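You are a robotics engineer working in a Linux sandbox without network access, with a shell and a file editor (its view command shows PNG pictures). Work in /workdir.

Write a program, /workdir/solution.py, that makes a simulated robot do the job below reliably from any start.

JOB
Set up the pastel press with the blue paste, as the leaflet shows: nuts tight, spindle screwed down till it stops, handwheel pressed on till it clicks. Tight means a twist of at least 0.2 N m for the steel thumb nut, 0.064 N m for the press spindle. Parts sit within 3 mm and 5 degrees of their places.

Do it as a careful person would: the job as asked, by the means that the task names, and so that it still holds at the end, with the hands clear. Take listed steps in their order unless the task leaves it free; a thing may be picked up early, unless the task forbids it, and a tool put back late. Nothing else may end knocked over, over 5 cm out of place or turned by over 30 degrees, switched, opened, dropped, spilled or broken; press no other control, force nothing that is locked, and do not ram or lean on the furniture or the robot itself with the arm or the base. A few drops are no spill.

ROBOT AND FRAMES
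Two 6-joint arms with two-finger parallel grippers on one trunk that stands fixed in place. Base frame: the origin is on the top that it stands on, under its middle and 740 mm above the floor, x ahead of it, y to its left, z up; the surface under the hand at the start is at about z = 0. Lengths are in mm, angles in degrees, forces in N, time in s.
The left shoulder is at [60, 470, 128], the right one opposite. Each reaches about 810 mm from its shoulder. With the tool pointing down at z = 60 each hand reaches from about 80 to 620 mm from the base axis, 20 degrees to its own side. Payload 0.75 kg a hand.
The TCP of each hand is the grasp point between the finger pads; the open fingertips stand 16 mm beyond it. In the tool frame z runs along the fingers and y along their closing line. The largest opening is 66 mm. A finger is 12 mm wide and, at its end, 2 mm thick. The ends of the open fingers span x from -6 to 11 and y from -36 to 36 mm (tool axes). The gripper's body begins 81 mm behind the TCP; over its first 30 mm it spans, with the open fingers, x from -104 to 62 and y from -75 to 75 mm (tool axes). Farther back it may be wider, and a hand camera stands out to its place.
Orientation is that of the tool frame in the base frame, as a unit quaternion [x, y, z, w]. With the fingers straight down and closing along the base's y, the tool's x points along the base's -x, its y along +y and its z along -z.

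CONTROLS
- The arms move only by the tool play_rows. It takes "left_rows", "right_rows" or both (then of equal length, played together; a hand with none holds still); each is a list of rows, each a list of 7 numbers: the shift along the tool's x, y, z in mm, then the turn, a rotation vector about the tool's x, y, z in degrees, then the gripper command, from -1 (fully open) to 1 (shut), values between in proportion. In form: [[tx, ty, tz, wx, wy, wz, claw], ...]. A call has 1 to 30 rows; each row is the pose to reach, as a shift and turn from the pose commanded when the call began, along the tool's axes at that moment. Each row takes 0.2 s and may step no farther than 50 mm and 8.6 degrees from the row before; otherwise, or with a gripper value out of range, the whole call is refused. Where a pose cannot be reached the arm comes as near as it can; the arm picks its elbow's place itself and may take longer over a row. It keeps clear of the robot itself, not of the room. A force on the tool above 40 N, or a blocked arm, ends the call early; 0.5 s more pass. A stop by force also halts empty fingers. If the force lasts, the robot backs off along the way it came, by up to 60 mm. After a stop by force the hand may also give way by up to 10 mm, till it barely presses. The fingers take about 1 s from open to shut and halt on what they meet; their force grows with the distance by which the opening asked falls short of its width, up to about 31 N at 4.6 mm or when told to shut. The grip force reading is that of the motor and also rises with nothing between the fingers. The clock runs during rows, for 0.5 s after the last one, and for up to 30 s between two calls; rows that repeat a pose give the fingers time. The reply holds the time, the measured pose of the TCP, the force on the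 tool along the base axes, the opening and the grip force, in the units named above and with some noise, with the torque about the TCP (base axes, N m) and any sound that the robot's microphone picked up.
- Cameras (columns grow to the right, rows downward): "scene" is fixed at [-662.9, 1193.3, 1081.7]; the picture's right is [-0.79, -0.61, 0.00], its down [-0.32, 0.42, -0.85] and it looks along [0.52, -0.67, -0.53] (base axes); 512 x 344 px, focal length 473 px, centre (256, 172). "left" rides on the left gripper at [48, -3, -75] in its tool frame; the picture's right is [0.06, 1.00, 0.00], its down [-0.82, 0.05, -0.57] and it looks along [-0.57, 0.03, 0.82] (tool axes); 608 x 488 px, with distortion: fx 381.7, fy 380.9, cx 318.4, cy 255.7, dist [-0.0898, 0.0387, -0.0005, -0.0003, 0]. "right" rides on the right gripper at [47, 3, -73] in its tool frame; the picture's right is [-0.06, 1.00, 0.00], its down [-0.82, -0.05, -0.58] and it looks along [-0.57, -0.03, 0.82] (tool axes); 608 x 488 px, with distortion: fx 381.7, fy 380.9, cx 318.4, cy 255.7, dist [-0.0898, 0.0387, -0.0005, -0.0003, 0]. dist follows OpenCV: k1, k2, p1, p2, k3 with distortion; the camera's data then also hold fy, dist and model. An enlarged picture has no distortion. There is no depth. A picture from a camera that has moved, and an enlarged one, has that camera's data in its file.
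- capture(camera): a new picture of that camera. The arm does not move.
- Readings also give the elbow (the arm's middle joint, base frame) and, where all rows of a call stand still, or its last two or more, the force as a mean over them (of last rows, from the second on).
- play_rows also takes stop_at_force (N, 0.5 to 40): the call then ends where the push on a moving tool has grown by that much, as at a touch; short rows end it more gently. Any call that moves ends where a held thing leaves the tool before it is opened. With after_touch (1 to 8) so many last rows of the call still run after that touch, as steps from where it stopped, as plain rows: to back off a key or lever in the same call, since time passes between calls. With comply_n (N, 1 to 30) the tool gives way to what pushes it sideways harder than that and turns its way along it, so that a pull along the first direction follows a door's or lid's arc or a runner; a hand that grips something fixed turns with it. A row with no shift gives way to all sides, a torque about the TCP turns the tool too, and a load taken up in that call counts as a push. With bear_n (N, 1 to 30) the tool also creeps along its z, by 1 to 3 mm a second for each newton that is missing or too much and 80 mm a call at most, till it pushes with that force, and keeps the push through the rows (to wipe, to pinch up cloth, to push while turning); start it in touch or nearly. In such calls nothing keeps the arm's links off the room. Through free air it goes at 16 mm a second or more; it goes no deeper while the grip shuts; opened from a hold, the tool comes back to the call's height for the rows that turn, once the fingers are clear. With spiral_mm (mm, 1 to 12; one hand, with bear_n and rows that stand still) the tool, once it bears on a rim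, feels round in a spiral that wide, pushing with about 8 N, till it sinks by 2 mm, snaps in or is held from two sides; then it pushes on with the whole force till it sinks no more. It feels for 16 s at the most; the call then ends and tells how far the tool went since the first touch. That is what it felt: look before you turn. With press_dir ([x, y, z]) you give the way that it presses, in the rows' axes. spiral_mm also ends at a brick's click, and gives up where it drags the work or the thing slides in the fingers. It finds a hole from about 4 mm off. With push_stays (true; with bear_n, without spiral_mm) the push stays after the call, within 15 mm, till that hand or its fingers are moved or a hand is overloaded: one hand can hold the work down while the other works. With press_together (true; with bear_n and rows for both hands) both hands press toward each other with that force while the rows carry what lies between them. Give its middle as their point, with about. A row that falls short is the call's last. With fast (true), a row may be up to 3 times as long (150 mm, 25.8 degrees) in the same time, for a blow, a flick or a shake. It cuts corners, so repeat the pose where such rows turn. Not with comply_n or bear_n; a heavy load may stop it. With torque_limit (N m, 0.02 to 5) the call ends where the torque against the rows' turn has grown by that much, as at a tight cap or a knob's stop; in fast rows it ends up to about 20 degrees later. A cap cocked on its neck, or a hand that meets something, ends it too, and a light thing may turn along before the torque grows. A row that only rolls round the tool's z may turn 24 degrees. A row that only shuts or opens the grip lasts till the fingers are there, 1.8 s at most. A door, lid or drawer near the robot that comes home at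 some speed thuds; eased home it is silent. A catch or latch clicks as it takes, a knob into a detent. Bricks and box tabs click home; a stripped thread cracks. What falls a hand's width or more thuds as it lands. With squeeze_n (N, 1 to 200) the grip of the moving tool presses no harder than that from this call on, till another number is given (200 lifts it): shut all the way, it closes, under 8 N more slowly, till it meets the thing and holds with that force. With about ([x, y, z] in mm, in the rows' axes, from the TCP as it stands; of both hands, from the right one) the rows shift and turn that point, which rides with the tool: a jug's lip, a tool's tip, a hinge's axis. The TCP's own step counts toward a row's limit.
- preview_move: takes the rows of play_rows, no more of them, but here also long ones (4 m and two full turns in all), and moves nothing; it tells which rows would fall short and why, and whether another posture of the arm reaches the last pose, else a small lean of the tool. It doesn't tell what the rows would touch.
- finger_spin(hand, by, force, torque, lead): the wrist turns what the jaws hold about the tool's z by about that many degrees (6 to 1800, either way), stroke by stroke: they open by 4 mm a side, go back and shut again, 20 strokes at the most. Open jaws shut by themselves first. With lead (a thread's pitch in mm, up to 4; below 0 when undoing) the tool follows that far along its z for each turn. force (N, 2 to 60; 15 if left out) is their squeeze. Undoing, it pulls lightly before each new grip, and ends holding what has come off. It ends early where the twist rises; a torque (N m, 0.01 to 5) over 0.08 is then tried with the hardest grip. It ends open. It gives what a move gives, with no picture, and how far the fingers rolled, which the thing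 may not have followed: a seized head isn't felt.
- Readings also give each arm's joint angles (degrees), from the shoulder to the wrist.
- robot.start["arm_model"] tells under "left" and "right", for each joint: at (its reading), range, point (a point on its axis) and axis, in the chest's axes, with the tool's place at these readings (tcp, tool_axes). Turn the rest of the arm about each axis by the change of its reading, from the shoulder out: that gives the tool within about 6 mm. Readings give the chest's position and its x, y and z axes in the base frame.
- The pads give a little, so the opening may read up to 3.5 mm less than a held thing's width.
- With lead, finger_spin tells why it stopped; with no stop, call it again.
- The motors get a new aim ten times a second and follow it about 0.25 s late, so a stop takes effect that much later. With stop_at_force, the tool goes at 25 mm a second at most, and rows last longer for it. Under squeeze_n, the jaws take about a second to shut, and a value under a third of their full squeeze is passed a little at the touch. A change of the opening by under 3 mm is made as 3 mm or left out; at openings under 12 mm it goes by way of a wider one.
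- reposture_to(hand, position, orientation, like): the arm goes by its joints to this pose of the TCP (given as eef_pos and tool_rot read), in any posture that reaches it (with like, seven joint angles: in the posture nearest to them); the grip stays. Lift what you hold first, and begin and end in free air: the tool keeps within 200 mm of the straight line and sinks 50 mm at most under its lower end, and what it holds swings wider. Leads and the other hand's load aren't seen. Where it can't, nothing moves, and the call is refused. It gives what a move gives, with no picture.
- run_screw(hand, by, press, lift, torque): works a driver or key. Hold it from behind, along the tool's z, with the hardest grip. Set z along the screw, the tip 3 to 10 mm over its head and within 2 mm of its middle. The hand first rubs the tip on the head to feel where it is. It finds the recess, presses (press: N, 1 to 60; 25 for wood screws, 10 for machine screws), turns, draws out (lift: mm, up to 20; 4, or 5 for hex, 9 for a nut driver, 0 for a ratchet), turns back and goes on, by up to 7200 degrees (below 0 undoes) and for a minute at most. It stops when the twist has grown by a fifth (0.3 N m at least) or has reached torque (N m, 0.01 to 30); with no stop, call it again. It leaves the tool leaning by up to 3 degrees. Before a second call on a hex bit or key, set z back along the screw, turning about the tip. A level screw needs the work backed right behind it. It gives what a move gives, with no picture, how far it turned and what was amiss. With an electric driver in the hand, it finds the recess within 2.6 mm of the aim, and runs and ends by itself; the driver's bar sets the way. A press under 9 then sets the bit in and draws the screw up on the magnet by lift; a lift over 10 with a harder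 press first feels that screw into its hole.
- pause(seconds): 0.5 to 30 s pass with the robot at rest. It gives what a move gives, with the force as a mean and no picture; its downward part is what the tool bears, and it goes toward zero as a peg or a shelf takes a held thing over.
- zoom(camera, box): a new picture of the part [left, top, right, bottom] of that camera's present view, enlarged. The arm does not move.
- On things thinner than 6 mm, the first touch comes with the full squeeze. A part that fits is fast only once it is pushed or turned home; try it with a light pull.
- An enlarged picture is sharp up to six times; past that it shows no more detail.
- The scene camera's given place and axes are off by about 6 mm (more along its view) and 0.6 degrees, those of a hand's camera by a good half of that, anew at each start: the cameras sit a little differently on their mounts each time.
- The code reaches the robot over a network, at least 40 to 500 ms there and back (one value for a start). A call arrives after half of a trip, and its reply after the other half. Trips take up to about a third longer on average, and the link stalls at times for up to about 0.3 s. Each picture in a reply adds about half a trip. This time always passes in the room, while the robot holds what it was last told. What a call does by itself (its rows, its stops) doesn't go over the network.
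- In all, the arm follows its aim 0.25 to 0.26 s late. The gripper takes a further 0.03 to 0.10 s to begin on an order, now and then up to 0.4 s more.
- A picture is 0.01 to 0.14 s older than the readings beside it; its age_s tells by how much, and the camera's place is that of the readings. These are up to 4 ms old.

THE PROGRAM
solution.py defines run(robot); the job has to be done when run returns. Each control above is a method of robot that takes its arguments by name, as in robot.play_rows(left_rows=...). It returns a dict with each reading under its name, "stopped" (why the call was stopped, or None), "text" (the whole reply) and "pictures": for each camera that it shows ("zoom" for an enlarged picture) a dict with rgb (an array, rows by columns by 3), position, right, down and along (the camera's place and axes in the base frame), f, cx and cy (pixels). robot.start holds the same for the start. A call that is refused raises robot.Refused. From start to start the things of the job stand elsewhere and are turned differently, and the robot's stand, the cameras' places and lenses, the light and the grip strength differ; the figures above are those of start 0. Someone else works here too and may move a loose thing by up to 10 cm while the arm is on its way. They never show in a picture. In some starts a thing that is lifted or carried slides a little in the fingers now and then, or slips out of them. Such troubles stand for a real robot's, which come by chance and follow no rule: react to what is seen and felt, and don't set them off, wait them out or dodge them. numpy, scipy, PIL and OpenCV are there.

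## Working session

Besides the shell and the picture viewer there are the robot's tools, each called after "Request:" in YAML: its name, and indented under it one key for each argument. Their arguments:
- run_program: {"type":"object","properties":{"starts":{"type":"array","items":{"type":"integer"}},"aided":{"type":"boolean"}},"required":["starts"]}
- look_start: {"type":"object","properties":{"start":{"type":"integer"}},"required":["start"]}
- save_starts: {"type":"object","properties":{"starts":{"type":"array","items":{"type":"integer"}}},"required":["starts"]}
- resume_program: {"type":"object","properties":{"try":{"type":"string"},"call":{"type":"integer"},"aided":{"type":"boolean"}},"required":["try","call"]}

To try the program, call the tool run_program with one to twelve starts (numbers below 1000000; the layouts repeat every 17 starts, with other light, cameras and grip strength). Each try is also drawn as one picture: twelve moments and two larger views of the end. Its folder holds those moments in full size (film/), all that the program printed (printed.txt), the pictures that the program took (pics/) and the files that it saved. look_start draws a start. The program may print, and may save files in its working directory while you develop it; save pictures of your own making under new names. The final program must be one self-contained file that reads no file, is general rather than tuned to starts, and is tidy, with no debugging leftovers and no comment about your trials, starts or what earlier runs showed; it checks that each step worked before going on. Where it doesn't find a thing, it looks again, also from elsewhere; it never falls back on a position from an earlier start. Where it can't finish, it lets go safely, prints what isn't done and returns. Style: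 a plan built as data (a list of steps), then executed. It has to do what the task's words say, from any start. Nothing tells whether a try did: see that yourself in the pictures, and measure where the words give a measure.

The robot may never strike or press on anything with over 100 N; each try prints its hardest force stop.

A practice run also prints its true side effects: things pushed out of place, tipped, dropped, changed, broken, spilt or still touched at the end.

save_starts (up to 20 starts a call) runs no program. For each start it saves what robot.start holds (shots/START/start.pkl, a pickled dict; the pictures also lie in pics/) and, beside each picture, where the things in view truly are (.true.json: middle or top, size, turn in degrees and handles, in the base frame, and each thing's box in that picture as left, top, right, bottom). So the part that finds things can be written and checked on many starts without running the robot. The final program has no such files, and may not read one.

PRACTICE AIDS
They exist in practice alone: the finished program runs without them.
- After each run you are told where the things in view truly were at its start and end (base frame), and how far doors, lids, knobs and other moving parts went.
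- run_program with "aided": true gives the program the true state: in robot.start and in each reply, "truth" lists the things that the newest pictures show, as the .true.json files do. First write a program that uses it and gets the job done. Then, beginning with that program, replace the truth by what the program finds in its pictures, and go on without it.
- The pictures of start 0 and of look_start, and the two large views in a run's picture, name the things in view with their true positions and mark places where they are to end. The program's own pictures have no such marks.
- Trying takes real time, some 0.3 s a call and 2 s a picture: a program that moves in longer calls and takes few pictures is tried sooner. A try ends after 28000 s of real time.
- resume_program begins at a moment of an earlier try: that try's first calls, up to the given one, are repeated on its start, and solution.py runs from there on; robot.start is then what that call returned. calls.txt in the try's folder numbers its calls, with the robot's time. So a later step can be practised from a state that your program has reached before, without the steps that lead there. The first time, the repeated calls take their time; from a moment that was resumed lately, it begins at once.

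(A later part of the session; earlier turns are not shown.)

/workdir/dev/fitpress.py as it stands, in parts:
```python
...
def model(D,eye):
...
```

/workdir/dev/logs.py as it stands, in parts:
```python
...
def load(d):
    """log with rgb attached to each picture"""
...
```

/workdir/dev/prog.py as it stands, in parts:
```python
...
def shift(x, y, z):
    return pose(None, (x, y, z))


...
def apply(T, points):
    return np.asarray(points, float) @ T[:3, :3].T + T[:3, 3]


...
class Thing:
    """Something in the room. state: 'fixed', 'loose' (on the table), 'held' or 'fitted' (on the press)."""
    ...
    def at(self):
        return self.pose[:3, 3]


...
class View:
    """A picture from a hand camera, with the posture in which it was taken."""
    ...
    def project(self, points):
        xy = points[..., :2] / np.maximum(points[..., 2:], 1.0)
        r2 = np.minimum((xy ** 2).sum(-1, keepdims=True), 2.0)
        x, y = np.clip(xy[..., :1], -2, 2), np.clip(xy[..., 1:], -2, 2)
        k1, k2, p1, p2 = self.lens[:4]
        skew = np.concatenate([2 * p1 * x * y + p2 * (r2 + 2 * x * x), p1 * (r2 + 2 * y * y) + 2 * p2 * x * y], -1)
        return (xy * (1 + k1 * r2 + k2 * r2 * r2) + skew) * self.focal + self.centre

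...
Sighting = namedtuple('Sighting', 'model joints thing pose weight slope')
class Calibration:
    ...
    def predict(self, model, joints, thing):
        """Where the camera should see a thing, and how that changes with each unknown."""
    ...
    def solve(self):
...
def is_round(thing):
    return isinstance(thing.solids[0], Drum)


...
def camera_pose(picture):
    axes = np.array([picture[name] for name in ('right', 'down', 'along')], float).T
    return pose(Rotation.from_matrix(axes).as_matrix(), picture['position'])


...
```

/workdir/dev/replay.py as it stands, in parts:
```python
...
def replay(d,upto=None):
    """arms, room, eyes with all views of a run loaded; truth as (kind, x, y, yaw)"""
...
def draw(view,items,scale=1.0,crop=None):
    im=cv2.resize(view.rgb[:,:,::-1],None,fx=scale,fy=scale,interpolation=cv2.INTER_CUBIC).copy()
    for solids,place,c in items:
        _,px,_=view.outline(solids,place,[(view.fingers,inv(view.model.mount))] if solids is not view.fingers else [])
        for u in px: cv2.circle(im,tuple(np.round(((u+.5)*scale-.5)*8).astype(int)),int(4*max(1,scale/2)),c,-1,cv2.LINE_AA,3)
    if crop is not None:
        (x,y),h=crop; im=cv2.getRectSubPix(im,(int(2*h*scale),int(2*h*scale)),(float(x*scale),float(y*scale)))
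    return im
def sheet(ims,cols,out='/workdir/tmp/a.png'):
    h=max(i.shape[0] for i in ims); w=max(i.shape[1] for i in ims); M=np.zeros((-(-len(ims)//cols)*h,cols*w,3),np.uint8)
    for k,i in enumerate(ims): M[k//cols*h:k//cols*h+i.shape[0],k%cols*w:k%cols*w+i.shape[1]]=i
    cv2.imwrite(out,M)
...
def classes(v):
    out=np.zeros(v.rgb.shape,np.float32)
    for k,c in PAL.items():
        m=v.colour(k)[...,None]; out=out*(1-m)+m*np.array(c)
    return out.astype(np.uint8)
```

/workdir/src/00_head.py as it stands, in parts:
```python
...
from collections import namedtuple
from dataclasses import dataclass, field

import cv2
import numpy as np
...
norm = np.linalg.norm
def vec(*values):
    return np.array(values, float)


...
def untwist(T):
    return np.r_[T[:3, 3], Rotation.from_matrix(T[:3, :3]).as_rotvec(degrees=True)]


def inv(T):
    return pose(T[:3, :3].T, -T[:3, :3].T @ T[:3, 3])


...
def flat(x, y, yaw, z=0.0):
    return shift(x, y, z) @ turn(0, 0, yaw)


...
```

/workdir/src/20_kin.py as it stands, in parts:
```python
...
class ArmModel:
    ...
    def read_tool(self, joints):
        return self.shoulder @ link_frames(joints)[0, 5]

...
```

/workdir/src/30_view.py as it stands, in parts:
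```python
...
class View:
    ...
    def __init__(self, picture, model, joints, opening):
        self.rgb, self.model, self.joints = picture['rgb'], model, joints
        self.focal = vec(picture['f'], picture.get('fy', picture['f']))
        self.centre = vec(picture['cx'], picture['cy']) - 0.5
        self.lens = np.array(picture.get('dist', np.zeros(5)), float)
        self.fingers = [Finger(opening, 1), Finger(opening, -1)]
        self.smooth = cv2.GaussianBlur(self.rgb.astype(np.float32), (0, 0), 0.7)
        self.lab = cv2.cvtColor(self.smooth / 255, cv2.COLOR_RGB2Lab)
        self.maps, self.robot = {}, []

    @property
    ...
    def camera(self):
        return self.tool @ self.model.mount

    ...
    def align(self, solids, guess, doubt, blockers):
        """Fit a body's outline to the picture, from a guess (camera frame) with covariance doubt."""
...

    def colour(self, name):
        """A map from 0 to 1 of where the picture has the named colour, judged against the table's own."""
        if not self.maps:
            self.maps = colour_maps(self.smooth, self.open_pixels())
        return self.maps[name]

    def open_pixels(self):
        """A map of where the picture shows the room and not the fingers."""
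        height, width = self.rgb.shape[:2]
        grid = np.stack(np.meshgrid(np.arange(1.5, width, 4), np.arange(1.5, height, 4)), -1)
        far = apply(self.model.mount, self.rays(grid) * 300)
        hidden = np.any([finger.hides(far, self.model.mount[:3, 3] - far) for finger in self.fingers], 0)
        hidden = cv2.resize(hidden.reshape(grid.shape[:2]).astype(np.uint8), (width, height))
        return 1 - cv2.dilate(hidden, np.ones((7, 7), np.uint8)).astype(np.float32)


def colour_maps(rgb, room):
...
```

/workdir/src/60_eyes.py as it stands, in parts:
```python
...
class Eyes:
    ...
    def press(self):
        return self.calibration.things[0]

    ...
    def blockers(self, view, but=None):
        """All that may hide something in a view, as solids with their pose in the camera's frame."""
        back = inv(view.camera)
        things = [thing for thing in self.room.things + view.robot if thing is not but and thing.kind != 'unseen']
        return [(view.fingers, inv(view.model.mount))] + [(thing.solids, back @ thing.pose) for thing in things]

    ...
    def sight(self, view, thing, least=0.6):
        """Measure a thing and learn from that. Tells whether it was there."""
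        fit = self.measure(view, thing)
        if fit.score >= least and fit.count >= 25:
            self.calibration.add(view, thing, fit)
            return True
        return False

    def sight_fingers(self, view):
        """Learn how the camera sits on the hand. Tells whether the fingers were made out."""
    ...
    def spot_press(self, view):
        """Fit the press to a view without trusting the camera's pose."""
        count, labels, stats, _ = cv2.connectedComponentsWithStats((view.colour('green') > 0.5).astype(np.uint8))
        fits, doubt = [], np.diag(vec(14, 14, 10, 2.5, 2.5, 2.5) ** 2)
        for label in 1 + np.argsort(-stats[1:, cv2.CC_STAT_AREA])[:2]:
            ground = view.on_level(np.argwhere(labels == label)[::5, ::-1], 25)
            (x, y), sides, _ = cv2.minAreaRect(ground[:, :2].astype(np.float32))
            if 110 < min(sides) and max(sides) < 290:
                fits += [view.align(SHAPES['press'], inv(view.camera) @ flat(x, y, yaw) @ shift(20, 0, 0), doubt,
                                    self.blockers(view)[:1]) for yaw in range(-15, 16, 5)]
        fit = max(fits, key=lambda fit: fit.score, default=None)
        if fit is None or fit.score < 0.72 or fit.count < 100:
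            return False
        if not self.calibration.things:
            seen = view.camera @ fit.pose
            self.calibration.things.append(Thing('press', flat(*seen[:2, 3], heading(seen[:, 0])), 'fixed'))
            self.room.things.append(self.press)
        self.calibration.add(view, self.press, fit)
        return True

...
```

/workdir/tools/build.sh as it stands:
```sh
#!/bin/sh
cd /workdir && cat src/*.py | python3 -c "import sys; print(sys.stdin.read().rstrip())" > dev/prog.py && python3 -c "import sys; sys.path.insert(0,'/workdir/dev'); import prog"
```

```bash
cd /workdir && python3 - <<'EOF'
s=open('src/00_head.py').read()
s=s.replace("from dataclasses import dataclass, field\n","from dataclasses import dataclass, field\nfrom functools import lru_cache\n")
open('src/00_head.py','w').write(s)
s=open('src/30_view.py').read()
s=s.replace('''        self.smooth = cv2.GaussianBlur(self.rgb.astype(np.float32), (0, 0), 0.7)
        self.lab = cv2.cvtColor(self.smooth / 255, cv2.COLOR_RGB2Lab)
        self.maps, self.robot = {}, []
''','''        self.robot = []

    @property
    def smooth(self):
        return cv2.GaussianBlur(self.rgb.astype(np.float32), (0, 0), 0.7)

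    @property
    @lru_cache(maxsize=6)
    def lab(self):
        return cv2.cvtColor(self.smooth / 255, cv2.COLOR_RGB2Lab)

    @property
    @lru_cache(maxsize=2)
    def colours(self):
        """Maps from 0 to 1 of where the picture has each named colour, judged against the table's own."""
        return colour_maps(self.smooth, self.open_pixels())
''')
a=s.index("    def colour(self, name):"); b=s.index("    def open_pixels")
s=s[:a]+s[b:]
open('src/30_view.py','w').write(s)
for f in ('src/60_eyes.py','dev/replay.py'):
    s=open(f).read(); s=s.replace(".colour('green')",".colours['green']").replace(".colour(k)",".colours[k]"); open(f,'w').write(s)
EOF
tools/build.sh
cat >> dev/replay.py <<'EOF'
import pickle,os
def calibrated(d,fresh=False):
    arms,room,eyes,truth=replay(d,30)
    f=d+'/cal.pkl'
    if os.path.exists(f) and not fresh:
        P,E,S=pickle.load(open(f,'rb')); press=Thing('press',P,'fixed'); eyes.calibration.things.append(press); room.things.append(press)
        for a,e in zip(arms,E): a.model.errors[:len(e)]=e
        eyes.calibration.sightings=[Sighting(arms[k].model,j,press if t else None,*r) for k,j,t,*r in S]; eyes.calibration.solve()
        return arms,room,eyes,truth
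    for a in arms:
        V=[v for v in eyes.views if v.model is a.model]
        any(eyes.sight_fingers(v) for v in V)
        for v in V[:9]: eyes.spot_press(v)
        for v in V[9:]:
            if not eyes.sight(v,eyes.press): print('sight failed',v.file,eyes.spot_press(v))
    pickle.dump((eyes.press.pose,[a.model.errors for a in arms],[(int(s.model is arms[1].model),s.joints,s.thing is not None,s.pose,s.weight,s.slope) for s in eyes.calibration.sightings]),open(f,'wb'))
    return arms,room,eyes,truth
def true_thing(t):
    k,x,y,yaw=t
    return Thing(k,flat(x,y,yaw+(90 if k=='tray' else 0)))
EOF
cat > tmp/t2.py <<'EOF'
import sys; sys.path.insert(0,'dev')
from replay import *
for d in sys.argv[1:]:
    arms,room,eyes,truth=calibrated(d); C=eyes.calibration
    print(d,untwist(eyes.press.pose)[[0,1,5]])
    for a in arms: print('  ',a.model.errors[0],a.model.errors[1,1:5],a.model.errors[2]*1000,a.model.errors[3,:5],a.model.errors[4])
    R=[]
    for s in C.sightings:
        m=untwist(inv(s.pose)@C.predict(s.model,s.joints,s.thing)[0]); R.append([*m,m@s.weight@m])
    R=np.array(R); print('   rms',np.sqrt((R[:,:6]**2).mean(0)),'chi',R[:,6].round())
    out=[]
    for t in truth:
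        if t[0]=='leaflet': continue
        th=true_thing(t); E=[]
        for v in eyes.views:
            g=inv(v.camera)@th.pose
            if norm(g[:3,3])>620: continue
            f=v.align(th.solids,g,np.diag(vec(2.5,2.5,.3,.05,.05,1 if not is_round(th) else .001)**2),eyes.blockers(v))
            if f.count>35: E.append([*((v.camera@f.pose)[:2,3]-th.at[:2]),f.score])
        E=np.array(E)
        out.append('%s n%d %s±%.1f s%.2f'%(t[0][:4],len(E),np.median(E[:,:2],0).round(1),np.median(norm(E[:,:2]-np.median(E[:,:2],0),axis=1)),np.median(E[:,2])) if len(E) else t[0]+' UNSEEN')
    print('   ',' | '.join(out))
EOF
python3 tmp/t2.py runs/015_start{0,1,2,3} > tmp/o1.txt & python3 tmp/t2.py runs/015_start{6,7,14,16} > tmp/o2.txt; wait; cat tmp/o1.txt tmp/o2.txt
```

```text
runs/015_start0 [261.95 -98.99   0.02]
   [ 1.18  0.1   0.24 -3.12 -0.59 -3.6 ] [ 0.    0.02  0.11 -0.06] [ 2.07  0.2   0.75 -0.01  0.45  0.32] [ 0.02  3.88  0.41 -0.05 -0.46] [ 0.12 -4.    0.83  0.01 -0.06 -0.42]
   [-1.09  0.05 -0.2   4.08 -0.6  -6.95] [0.01 0.03 0.03 0.02] [-0.04  0.14  0.14 -0.32  0.02  0.41] [-0.02 -3.87  0.35  0.36 -0.06] [ -0.87   0.25 -10.17   0.41  -0.07   0.06]
   rms [0.33 0.25 0.7  0.1  0.18 0.1 ] chi [ 4.  4.  3.  4.  6.  2. 22.  4.  4.  3.  2.  1.  3.  5.  3.  1.  1.  2. 12.  3.  2.  4.  1.  1.  4.]
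    tray n5 [0.3 0.3]±0.7 s0.84 | die n16 [2.  1.5]±0.3 s0.75 | barr n5 [1.3 0.8]±0.4 s0.62 | slug n16 [1.7 1.4]±0.2 s0.72 | pist n21 [2.5 1.1]±0.3 s0.90 | yoke n8 [2.3 1.7]±0.5 s0.75 | nut n18 [1.7 1.1]±0.5 s0.78 | spin n5 [ 2.  -0.2]±0.5 s0.93 | hand n3 [3.1 1.1]±0.6 s0.74 | nut n13 [2.4 1.6]±0.4 s0.81
runs/015_start1 [306.45 -51.21  -0.12]
   [ 0.16  0.22 -0.39 -0.49  1.3   1.76] [-0.    0.01  0.12  0.05] [ 1.26 -0.03  0.43  0.1  -0.38  0.21] [ 0.17 -0.33 -0.38 -0.09 -0.13] [-2.98  1.68 -0.92 -0.18  0.45  0.17]
   [ 0.55  0.02 -0.32 -2.09  1.56  2.94] [-0.    0.02  0.07  0.19] [-0.06 -0.06 -0.1  -1.37 -0.18 -0.03] [-0.17  0.33 -0.17 -0.11  0.07] [-1.19  4.17  0.94  0.42  0.28  0.25]
   rms [0.14 0.14 0.27 0.07 0.08 0.04] chi [1. 2. 1. 2. 2. 1. 2. 3. 1. 1. 0. 1. 6. 1. 1. 5. 2. 1. 8. 2. 1. 2. 2. 2.]
    tray n10 [-2.  -2.1]±1.3 s0.75 | die n19 [-2.9 -1.1]±0.3 s0.72 | barr n5 [-2.9 -1.6]±0.6 s0.63 | slug n12 [-2.6 -1.5]±0.2 s0.73 | pist n6 [-3.  -1.7]±0.3 s0.79 | yoke n13 [-3.7 -0.6]±0.8 s0.70 | nut n14 [-4.  -1.5]±0.5 s0.81 | nut n7 [-3.7 -0.4]±0.5 s0.82 | spin n18 [-2.7 -1.8]±0.4 s0.85 | hand n20 [-5.  -0.3]±1.7 s0.63
runs/015_start2 [ 359.67 -100.75    0.05]
   [ 0.47 -0.65  0.24 -1.04  0.    0.41] [ 0.    0.    0.12 -0.08] [ 1.06  0.78  0.92  0.2  -0.77  0.18] [ 0.22 -0.38 -0.19 -0.15  0.44] [-1.85  0.37 -1.67 -0.14 -0.27 -0.15]
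   [ 0.41 -0.12 -0.46 -1.76  0.62 -1.89] [ 0.01 -0.    0.17  0.17] [ 1.71  0.44  0.28 -0.43  0.49  0.17] [-0.21  0.38 -0.62 -0.03  0.17] [ 0.8   2.   -2.02  0.03  0.05 -0.05]
   rms [0.2  0.2  0.47 0.13 0.14 0.11] chi [ 2. 10.  2.  5.  4.  1.  2.  1.  1.  1.  1.  2.  4.  1.  2.  7.  3.  2. 10.  4.  3.  2.  2.  2.  4.]
    tray n8 [-1.6 -1. ]±1.6 s0.74 | die n16 [ 0.4 -0.2]±0.4 s0.67 | barr n18 [-0.5 -0.2]±0.7 s0.56 | slug n22 [-0.  -0.7]±0.3 s0.77 | pist n22 [-0.5 -0.9]±0.6 s0.77 | yoke n12 [-0.1  0.1]±1.2 s0.65 | nut n18 [-0.1 -0.5]±0.5 s0.75 | nut n12 [-0.  -0.5]±0.5 s0.74 | spin n16 [ 0.3 -1.6]±0.3 s0.85 | hand n8 [1.  0.6]±1.3 s0.78
runs/015_start3 [305.7  -49.8   -0.13]
   [-0.87  0.46 -0.09  2.3   0.9  -2.77] [0.   0.03 0.03 0.03] [-0.54 -0.09  0.08 -0.39  0.19  0.17] [-0.29 -0.78  0.69  0.11 -0.41] [ 2.68 -0.4   5.31  0.17 -0.12  0.08]
   [-0.36 -0.21  0.4   0.21  0.96  2.33] [-0.01  0.03  0.08  0.12] [ 1.26  0.08 -0.38 -0.57 -0.24 -0.13] [ 0.3   0.78  0.94  0.06 -0.04] [ 2.62  1.13 -3.81  0.01  0.03 -0.16]
   rms [0.13 0.09 0.31 0.08 0.08 0.05] chi [5. 4. 2. 1. 1. 6. 2. 0. 2. 0. 1. 1. 2. 0. 2. 2. 1. 0. 3. 3. 2. 1. 1. 2.]
    tray n6 [-2.3 -0.2]±1.1 s0.70 | die n19 [-3.7  0.5]±0.3 s0.73 | barr n15 [-3.8  0. ]±0.8 s0.69 | slug n20 [-3.9 -0.2]±0.2 s0.77 | pist n13 [-3.7 -0.4]±0.3 s0.80 | yoke n16 [-4.5  0.1]±1.1 s0.67 | nut n21 [-4.4 -0.3]±0.4 s0.74 | nut n9 [-4.5  0.5]±0.5 s0.75 | spin n13 [-4.7 -0.1]±0.4 s0.84 | hand n11 [-4.   2.4]±1.6 s0.65
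runs/015_start6 [361.17 103.4    0.29]
   [ 0.67  0.02  0.05 -0.85  0.37 -1.66] [ 0.01 -0.    0.07  0.04] [1.04 0.11 0.95 0.07 0.08 0.26] [-0.03  2.29  0.67 -0.01 -0.15] [-3.4  -2.09 -9.24  0.04 -0.03  0.11]
   [-0.78  0.09 -0.28  3.47 -0.75  0.45] [-0.01  0.01  0.06 -0.05] [-0.02  0.14  0.1  -0.15 -0.82  0.1 ] [ 0.03 -2.29  0.72  0.24  0.08] [-1.17  2.35 -0.87 -0.   -0.11 -0.03]
   rms [0.19 0.15 0.22 0.06 0.05 0.06] chi [1. 1. 1. 2. 2. 3. 7. 1. 0. 1. 0. 1. 1. 3. 3. 2. 4. 1. 1. 4. 1. 1. 3. 1. 1.]
    tray n16 [0.5 1.5]±1.0 s0.91 | die n16 [0.5 4.5]±0.4 s0.68 | barr n19 [0.7 4. ]±0.6 s0.70 | slug n7 [-0.6  1.9]±0.1 s0.77 | pist n11 [1.  2.3]±0.3 s0.83 | yoke n11 [3.1 3.4]±0.7 s0.73 | nut n10 [2.  1.7]±0.3 s0.78 | nut n14 [1.5 2.5]±0.3 s0.79 | spin n6 [2.8 1.7]±0.4 s0.85 | hand n9 [2.8 3.2]±1.1 s0.73
runs/015_start7 [ 256.62 -151.16   -0.08]
   [ 0.17  0.08  0.31 -0.56  0.47  0.75] [-0.   -0.    0.1  -0.03] [ 1.06  0.21  0.26  0.2  -1.3   0.28] [ 0.24  0.05  0.94 -0.01 -0.21] [-0.14 -3.92  7.82 -0.13 -0.24 -0.27]
   [ 0.8  -0.6  -0.35 -2.75  1.42  0.23] [0.02 0.02 0.1  0.23] [ 0.21  0.38  1.81 -0.4  -0.43  0.2 ] [-0.24 -0.05  0.58 -0.13  0.6 ] [-2.69  2.65 -6.66 -0.11 -0.22  0.13]
   rms [0.2  0.16 0.26 0.06 0.08 0.03] chi [5. 4. 2. 2. 2. 0. 6. 2. 1. 1. 4. 5. 3. 1. 1. 3. 3. 2. 1. 3. 2. 1.]
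    tray n18 [-2.5 -1.4]±1.4 s0.83 | die n19 [-2.7 -1.3]±0.4 s0.72 | barr n13 [-2.6 -0.7]±0.8 s0.64 | slug n9 [-2.8 -0.8]±0.2 s0.73 | pist n8 [-2.1 -1.1]±0.2 s0.79 | yoke n11 [-4.   0.7]±1.6 s0.66 | nut n5 [-2.9 -0.8]±0.6 s0.77 | nut n11 [-2.8 -1.1]±0.4 s0.76 | spin n16 [-3.5 -1.6]±0.4 s0.86 | hand n16 [-4.   0.4]±1.5 s0.74
runs/015_start14 [ 358.95 -102.29   -0.22]
   [ 0.19  0.07 -0.58 -1.16  0.36 -0.45] [ 0.    0.   -0.03 -0.05] [ 1.1   0.45  0.18  0.36 -0.75  0.18] [ 0.09  0.28 -0.6   0.02  0.05] [ 0.23 -0.37 -1.76 -0.03  0.26 -0.02]
   [ 0.19  0.03  0.46 -1.41  0.26 -4.58] [-0.   -0.02  0.08  0.19] [ 0.85  0.6   0.68 -0.53  0.34  0.13] [-0.09 -0.28  0.44 -0.1  -0.33] [-1.4  -0.6   0.94  0.03 -0.09  0.14]
   rms [0.25 0.18 0.42 0.08 0.08 0.05] chi [3. 6. 3. 3. 3. 3. 1. 2. 1. 1. 1. 5. 2. 3. 1. 2. 1. 1. 8. 1. 1. 1. 1. 1. 2.]
    tray n15 [-0.5 -3.1]±1.1 s0.89 | die n17 [-0.6 -1.3]±0.3 s0.77 | barr n7 [ 0.3 -2.4]±0.4 s0.76 | slug n13 [ 0.7 -2.1]±0.3 s0.75 | pist n8 [-0.3 -1.8]±0.4 s0.83 | yoke n16 [-1.9 -2.6]±1.1 s0.69 | nut n8 [-1.3 -3. ]±0.4 s0.82 | hand n8 [-2.7 -0.7]±1.3 s0.77 | spin n16 [-0.8 -1.9]±0.4 s0.89 | nut n15 [-1.1 -2.3]±0.4 s0.82
runs/015_start16 [310.14 -46.45   0.58]
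   [ 0.11  0.23  0.16  1.23  1.49 -1.84] [-0.01 -0.03 -0.01  0.12] [-0.87  0.23  0.53 -0.2   1.61  0.03] [-0.02  1.2   1.43  0.11 -0.06] [ 3.52 -0.28 -3.29 -0.09  0.2   0.2 ]
   [-0.18  0.2  -0.03  2.1  -0.86  0.79] [-0.01 -0.03  0.1   0.28] [-0.28  0.38  1.1  -0.8   0.21  0.03] [ 0.02 -1.19  0.77  0.24  0.04] [-0.97 -2.14 -2.91  0.02  0.17 -0.36]
   rms [0.23 0.31 0.7  0.88 0.13 0.07] chi [  2.   5.   1.   3.  10. 417.  17.   2.   3.   4.   4.  12.   2.   5.   5.   1.   1.   1.   2.   5.   5.   4.   4.   2.   3.]
    tray n12 [-0.9  1.9]±0.9 s0.82 | die n6 [-4.5  3.2]±0.2 s0.78 | barr n16 [-0.7  5.5]±0.6 s0.77 | slug n10 [-3.3  4. ]±0.2 s0.78 | pist n7 [-3.8  4.4]±0.2 s0.83 | yoke n14 [0.8 2.4]±0.7 s0.75 | nut n13 [1.8 2.9]±0.5 s0.78 | nut n13 [1.8 4.6]±0.4 s0.80 | spin n15 [1.3 5.3]±0.3 s0.86 | hand n5 [4.  1.9]±0.7 s0.69
```

```bash
cd /workdir && rm -f tmp/a.png; cat > tmp/t3.py <<'EOF'
import sys; sys.path.insert(0,'dev')
from replay import *
arms,room,eyes,truth=calibrated('runs/015_start0')
log=logs.load('runs/005_start0'); ims=[]; readings=arms[0].readings; Z=[]
for n,kw,r in log:
    if 'left_eef_pos' in r: readings.update(r)
    if n=='zoom' and kw['camera']!='scene':
        a=arms[kw['camera']=='right']; p=r['pictures']['zoom']
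        v=View(p,a.model,a.joints,a.opening)
        D=inv(a.model.read_tool(a.joints)@a.model.read_mount)@camera_pose(p)
        cam=v.camera@D
        best=min(truth,key=lambda t:norm(v.project(apply(inv(cam),(t[1],t[2],20)))-(304,244)))
        if best[0]=='leaflet' or norm(v.project(apply(inv(cam),(best[1],best[2],20)))-(304,244))>200: continue
        th=true_thing(best); g=inv(cam)@shift(2,1.3,0)@th.pose
        f=max((v.align(th.solids,g@shift(dx,dy,0),np.diag(vec(1,1,.6,.2,.2,1 if not is_round(th) else .001)**2),[]) for dx in (-1,0,1) for dy in (-1,0,1)),key=lambda f:f.score)
        print(best,f.score,untwist(cam@f.pose),norm(g[:3,3]),v.focal[0]/norm(g[:3,3]))
        ims.append(draw(v,[(th.solids,f.pose,(0,255,0))],0.8)); Z.append((best[0],v,cam,f.pose))
sheet(ims,4)
EOF
sed -i 's/_,px,_=view.outline(solids,place,\[(view.fingers,inv(view.model.mount))\] if solids is not view.fingers else \[\])/_,px,_=view.outline(solids,place,[(view.fingers,inv(view.model.mount))] if solids is not view.fingers and view.focal[0]<450 else [])/' dev/replay.py; python3 tmp/t3.py
```

```text
('die', 184.0, 103.0, -112.0) 0.5644028103044496 [ 186.37  104.72    2.24    0.05   -0.06 -112.  ] 278.96705518863934 6.519049350720826
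('tray', 188.0, 314.0, 79.0) 0.987012987012987 [188.65 315.54  -1.91  -0.36   0.08 169.41] 265.1017729384616 3.1463388220855872
('barrel', 279.0, 412.0, 102.0) 1.0 [280.3  413.57  -6.14   0.12   0.11 102.  ] 291.32016322647 5.608949212107029
('piston', 340.0, -91.0, 156.0) 0.48068669527896996 [341.64 -86.64   2.63  -0.5    0.5  156.  ] 412.20946866542903 5.286632563427973
('die', 184.0, 103.0, -112.0) 0.412972972972973 [ 185.55  104.32    2.07    0.16    0.05 -112.  ] 269.26962260847205 6.643155595018533
('slug', 280.0, 66.0, 157.0) 0.8796992481203008 [281.14  67.28   0.34  -0.14  -0.03 157.  ] 304.6794312663034 5.937388003126648
('spindle', 30.0, -256.0, 87.0) 0.7489711934156379 [  32.4  -254.92   -2.67    0.17   -0.13   87.  ] 251.65021117650645 8.659639067306475
('spindle', 30.0, -256.0, 87.0) 0.6025316455696202 [  31.43 -254.52    0.37   -0.51   -0.01   87.  ] 258.1558910256136 4.878447650358076
('nut', 258.0, -247.0, -92.0) 0.8266129032258065 [ 260.   -245.43   -5.15   -0.29   -0.16  -92.  ] 221.54075446495813 9.940834612208318
('yoke', 230.0, -422.0, -2.0) 0.8036175710594315 [ 232.42 -420.87   -2.35    1.19    0.16   -2.12] 268.46597626054285 3.099461658383323
('handwheel', 273.0, -543.0, -156.0) 0.7759197324414716 [ 275.81 -542.57   -3.76   -0.15    0.05 -156.  ] 216.56731751344765 5.897935176302337
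('nut', 454.0, -313.0, 108.0) 0.6789297658862876 [ 461.03 -309.42   -2.62    0.02    0.33  108.  ] 238.71780335703895 8.996815360217546
```

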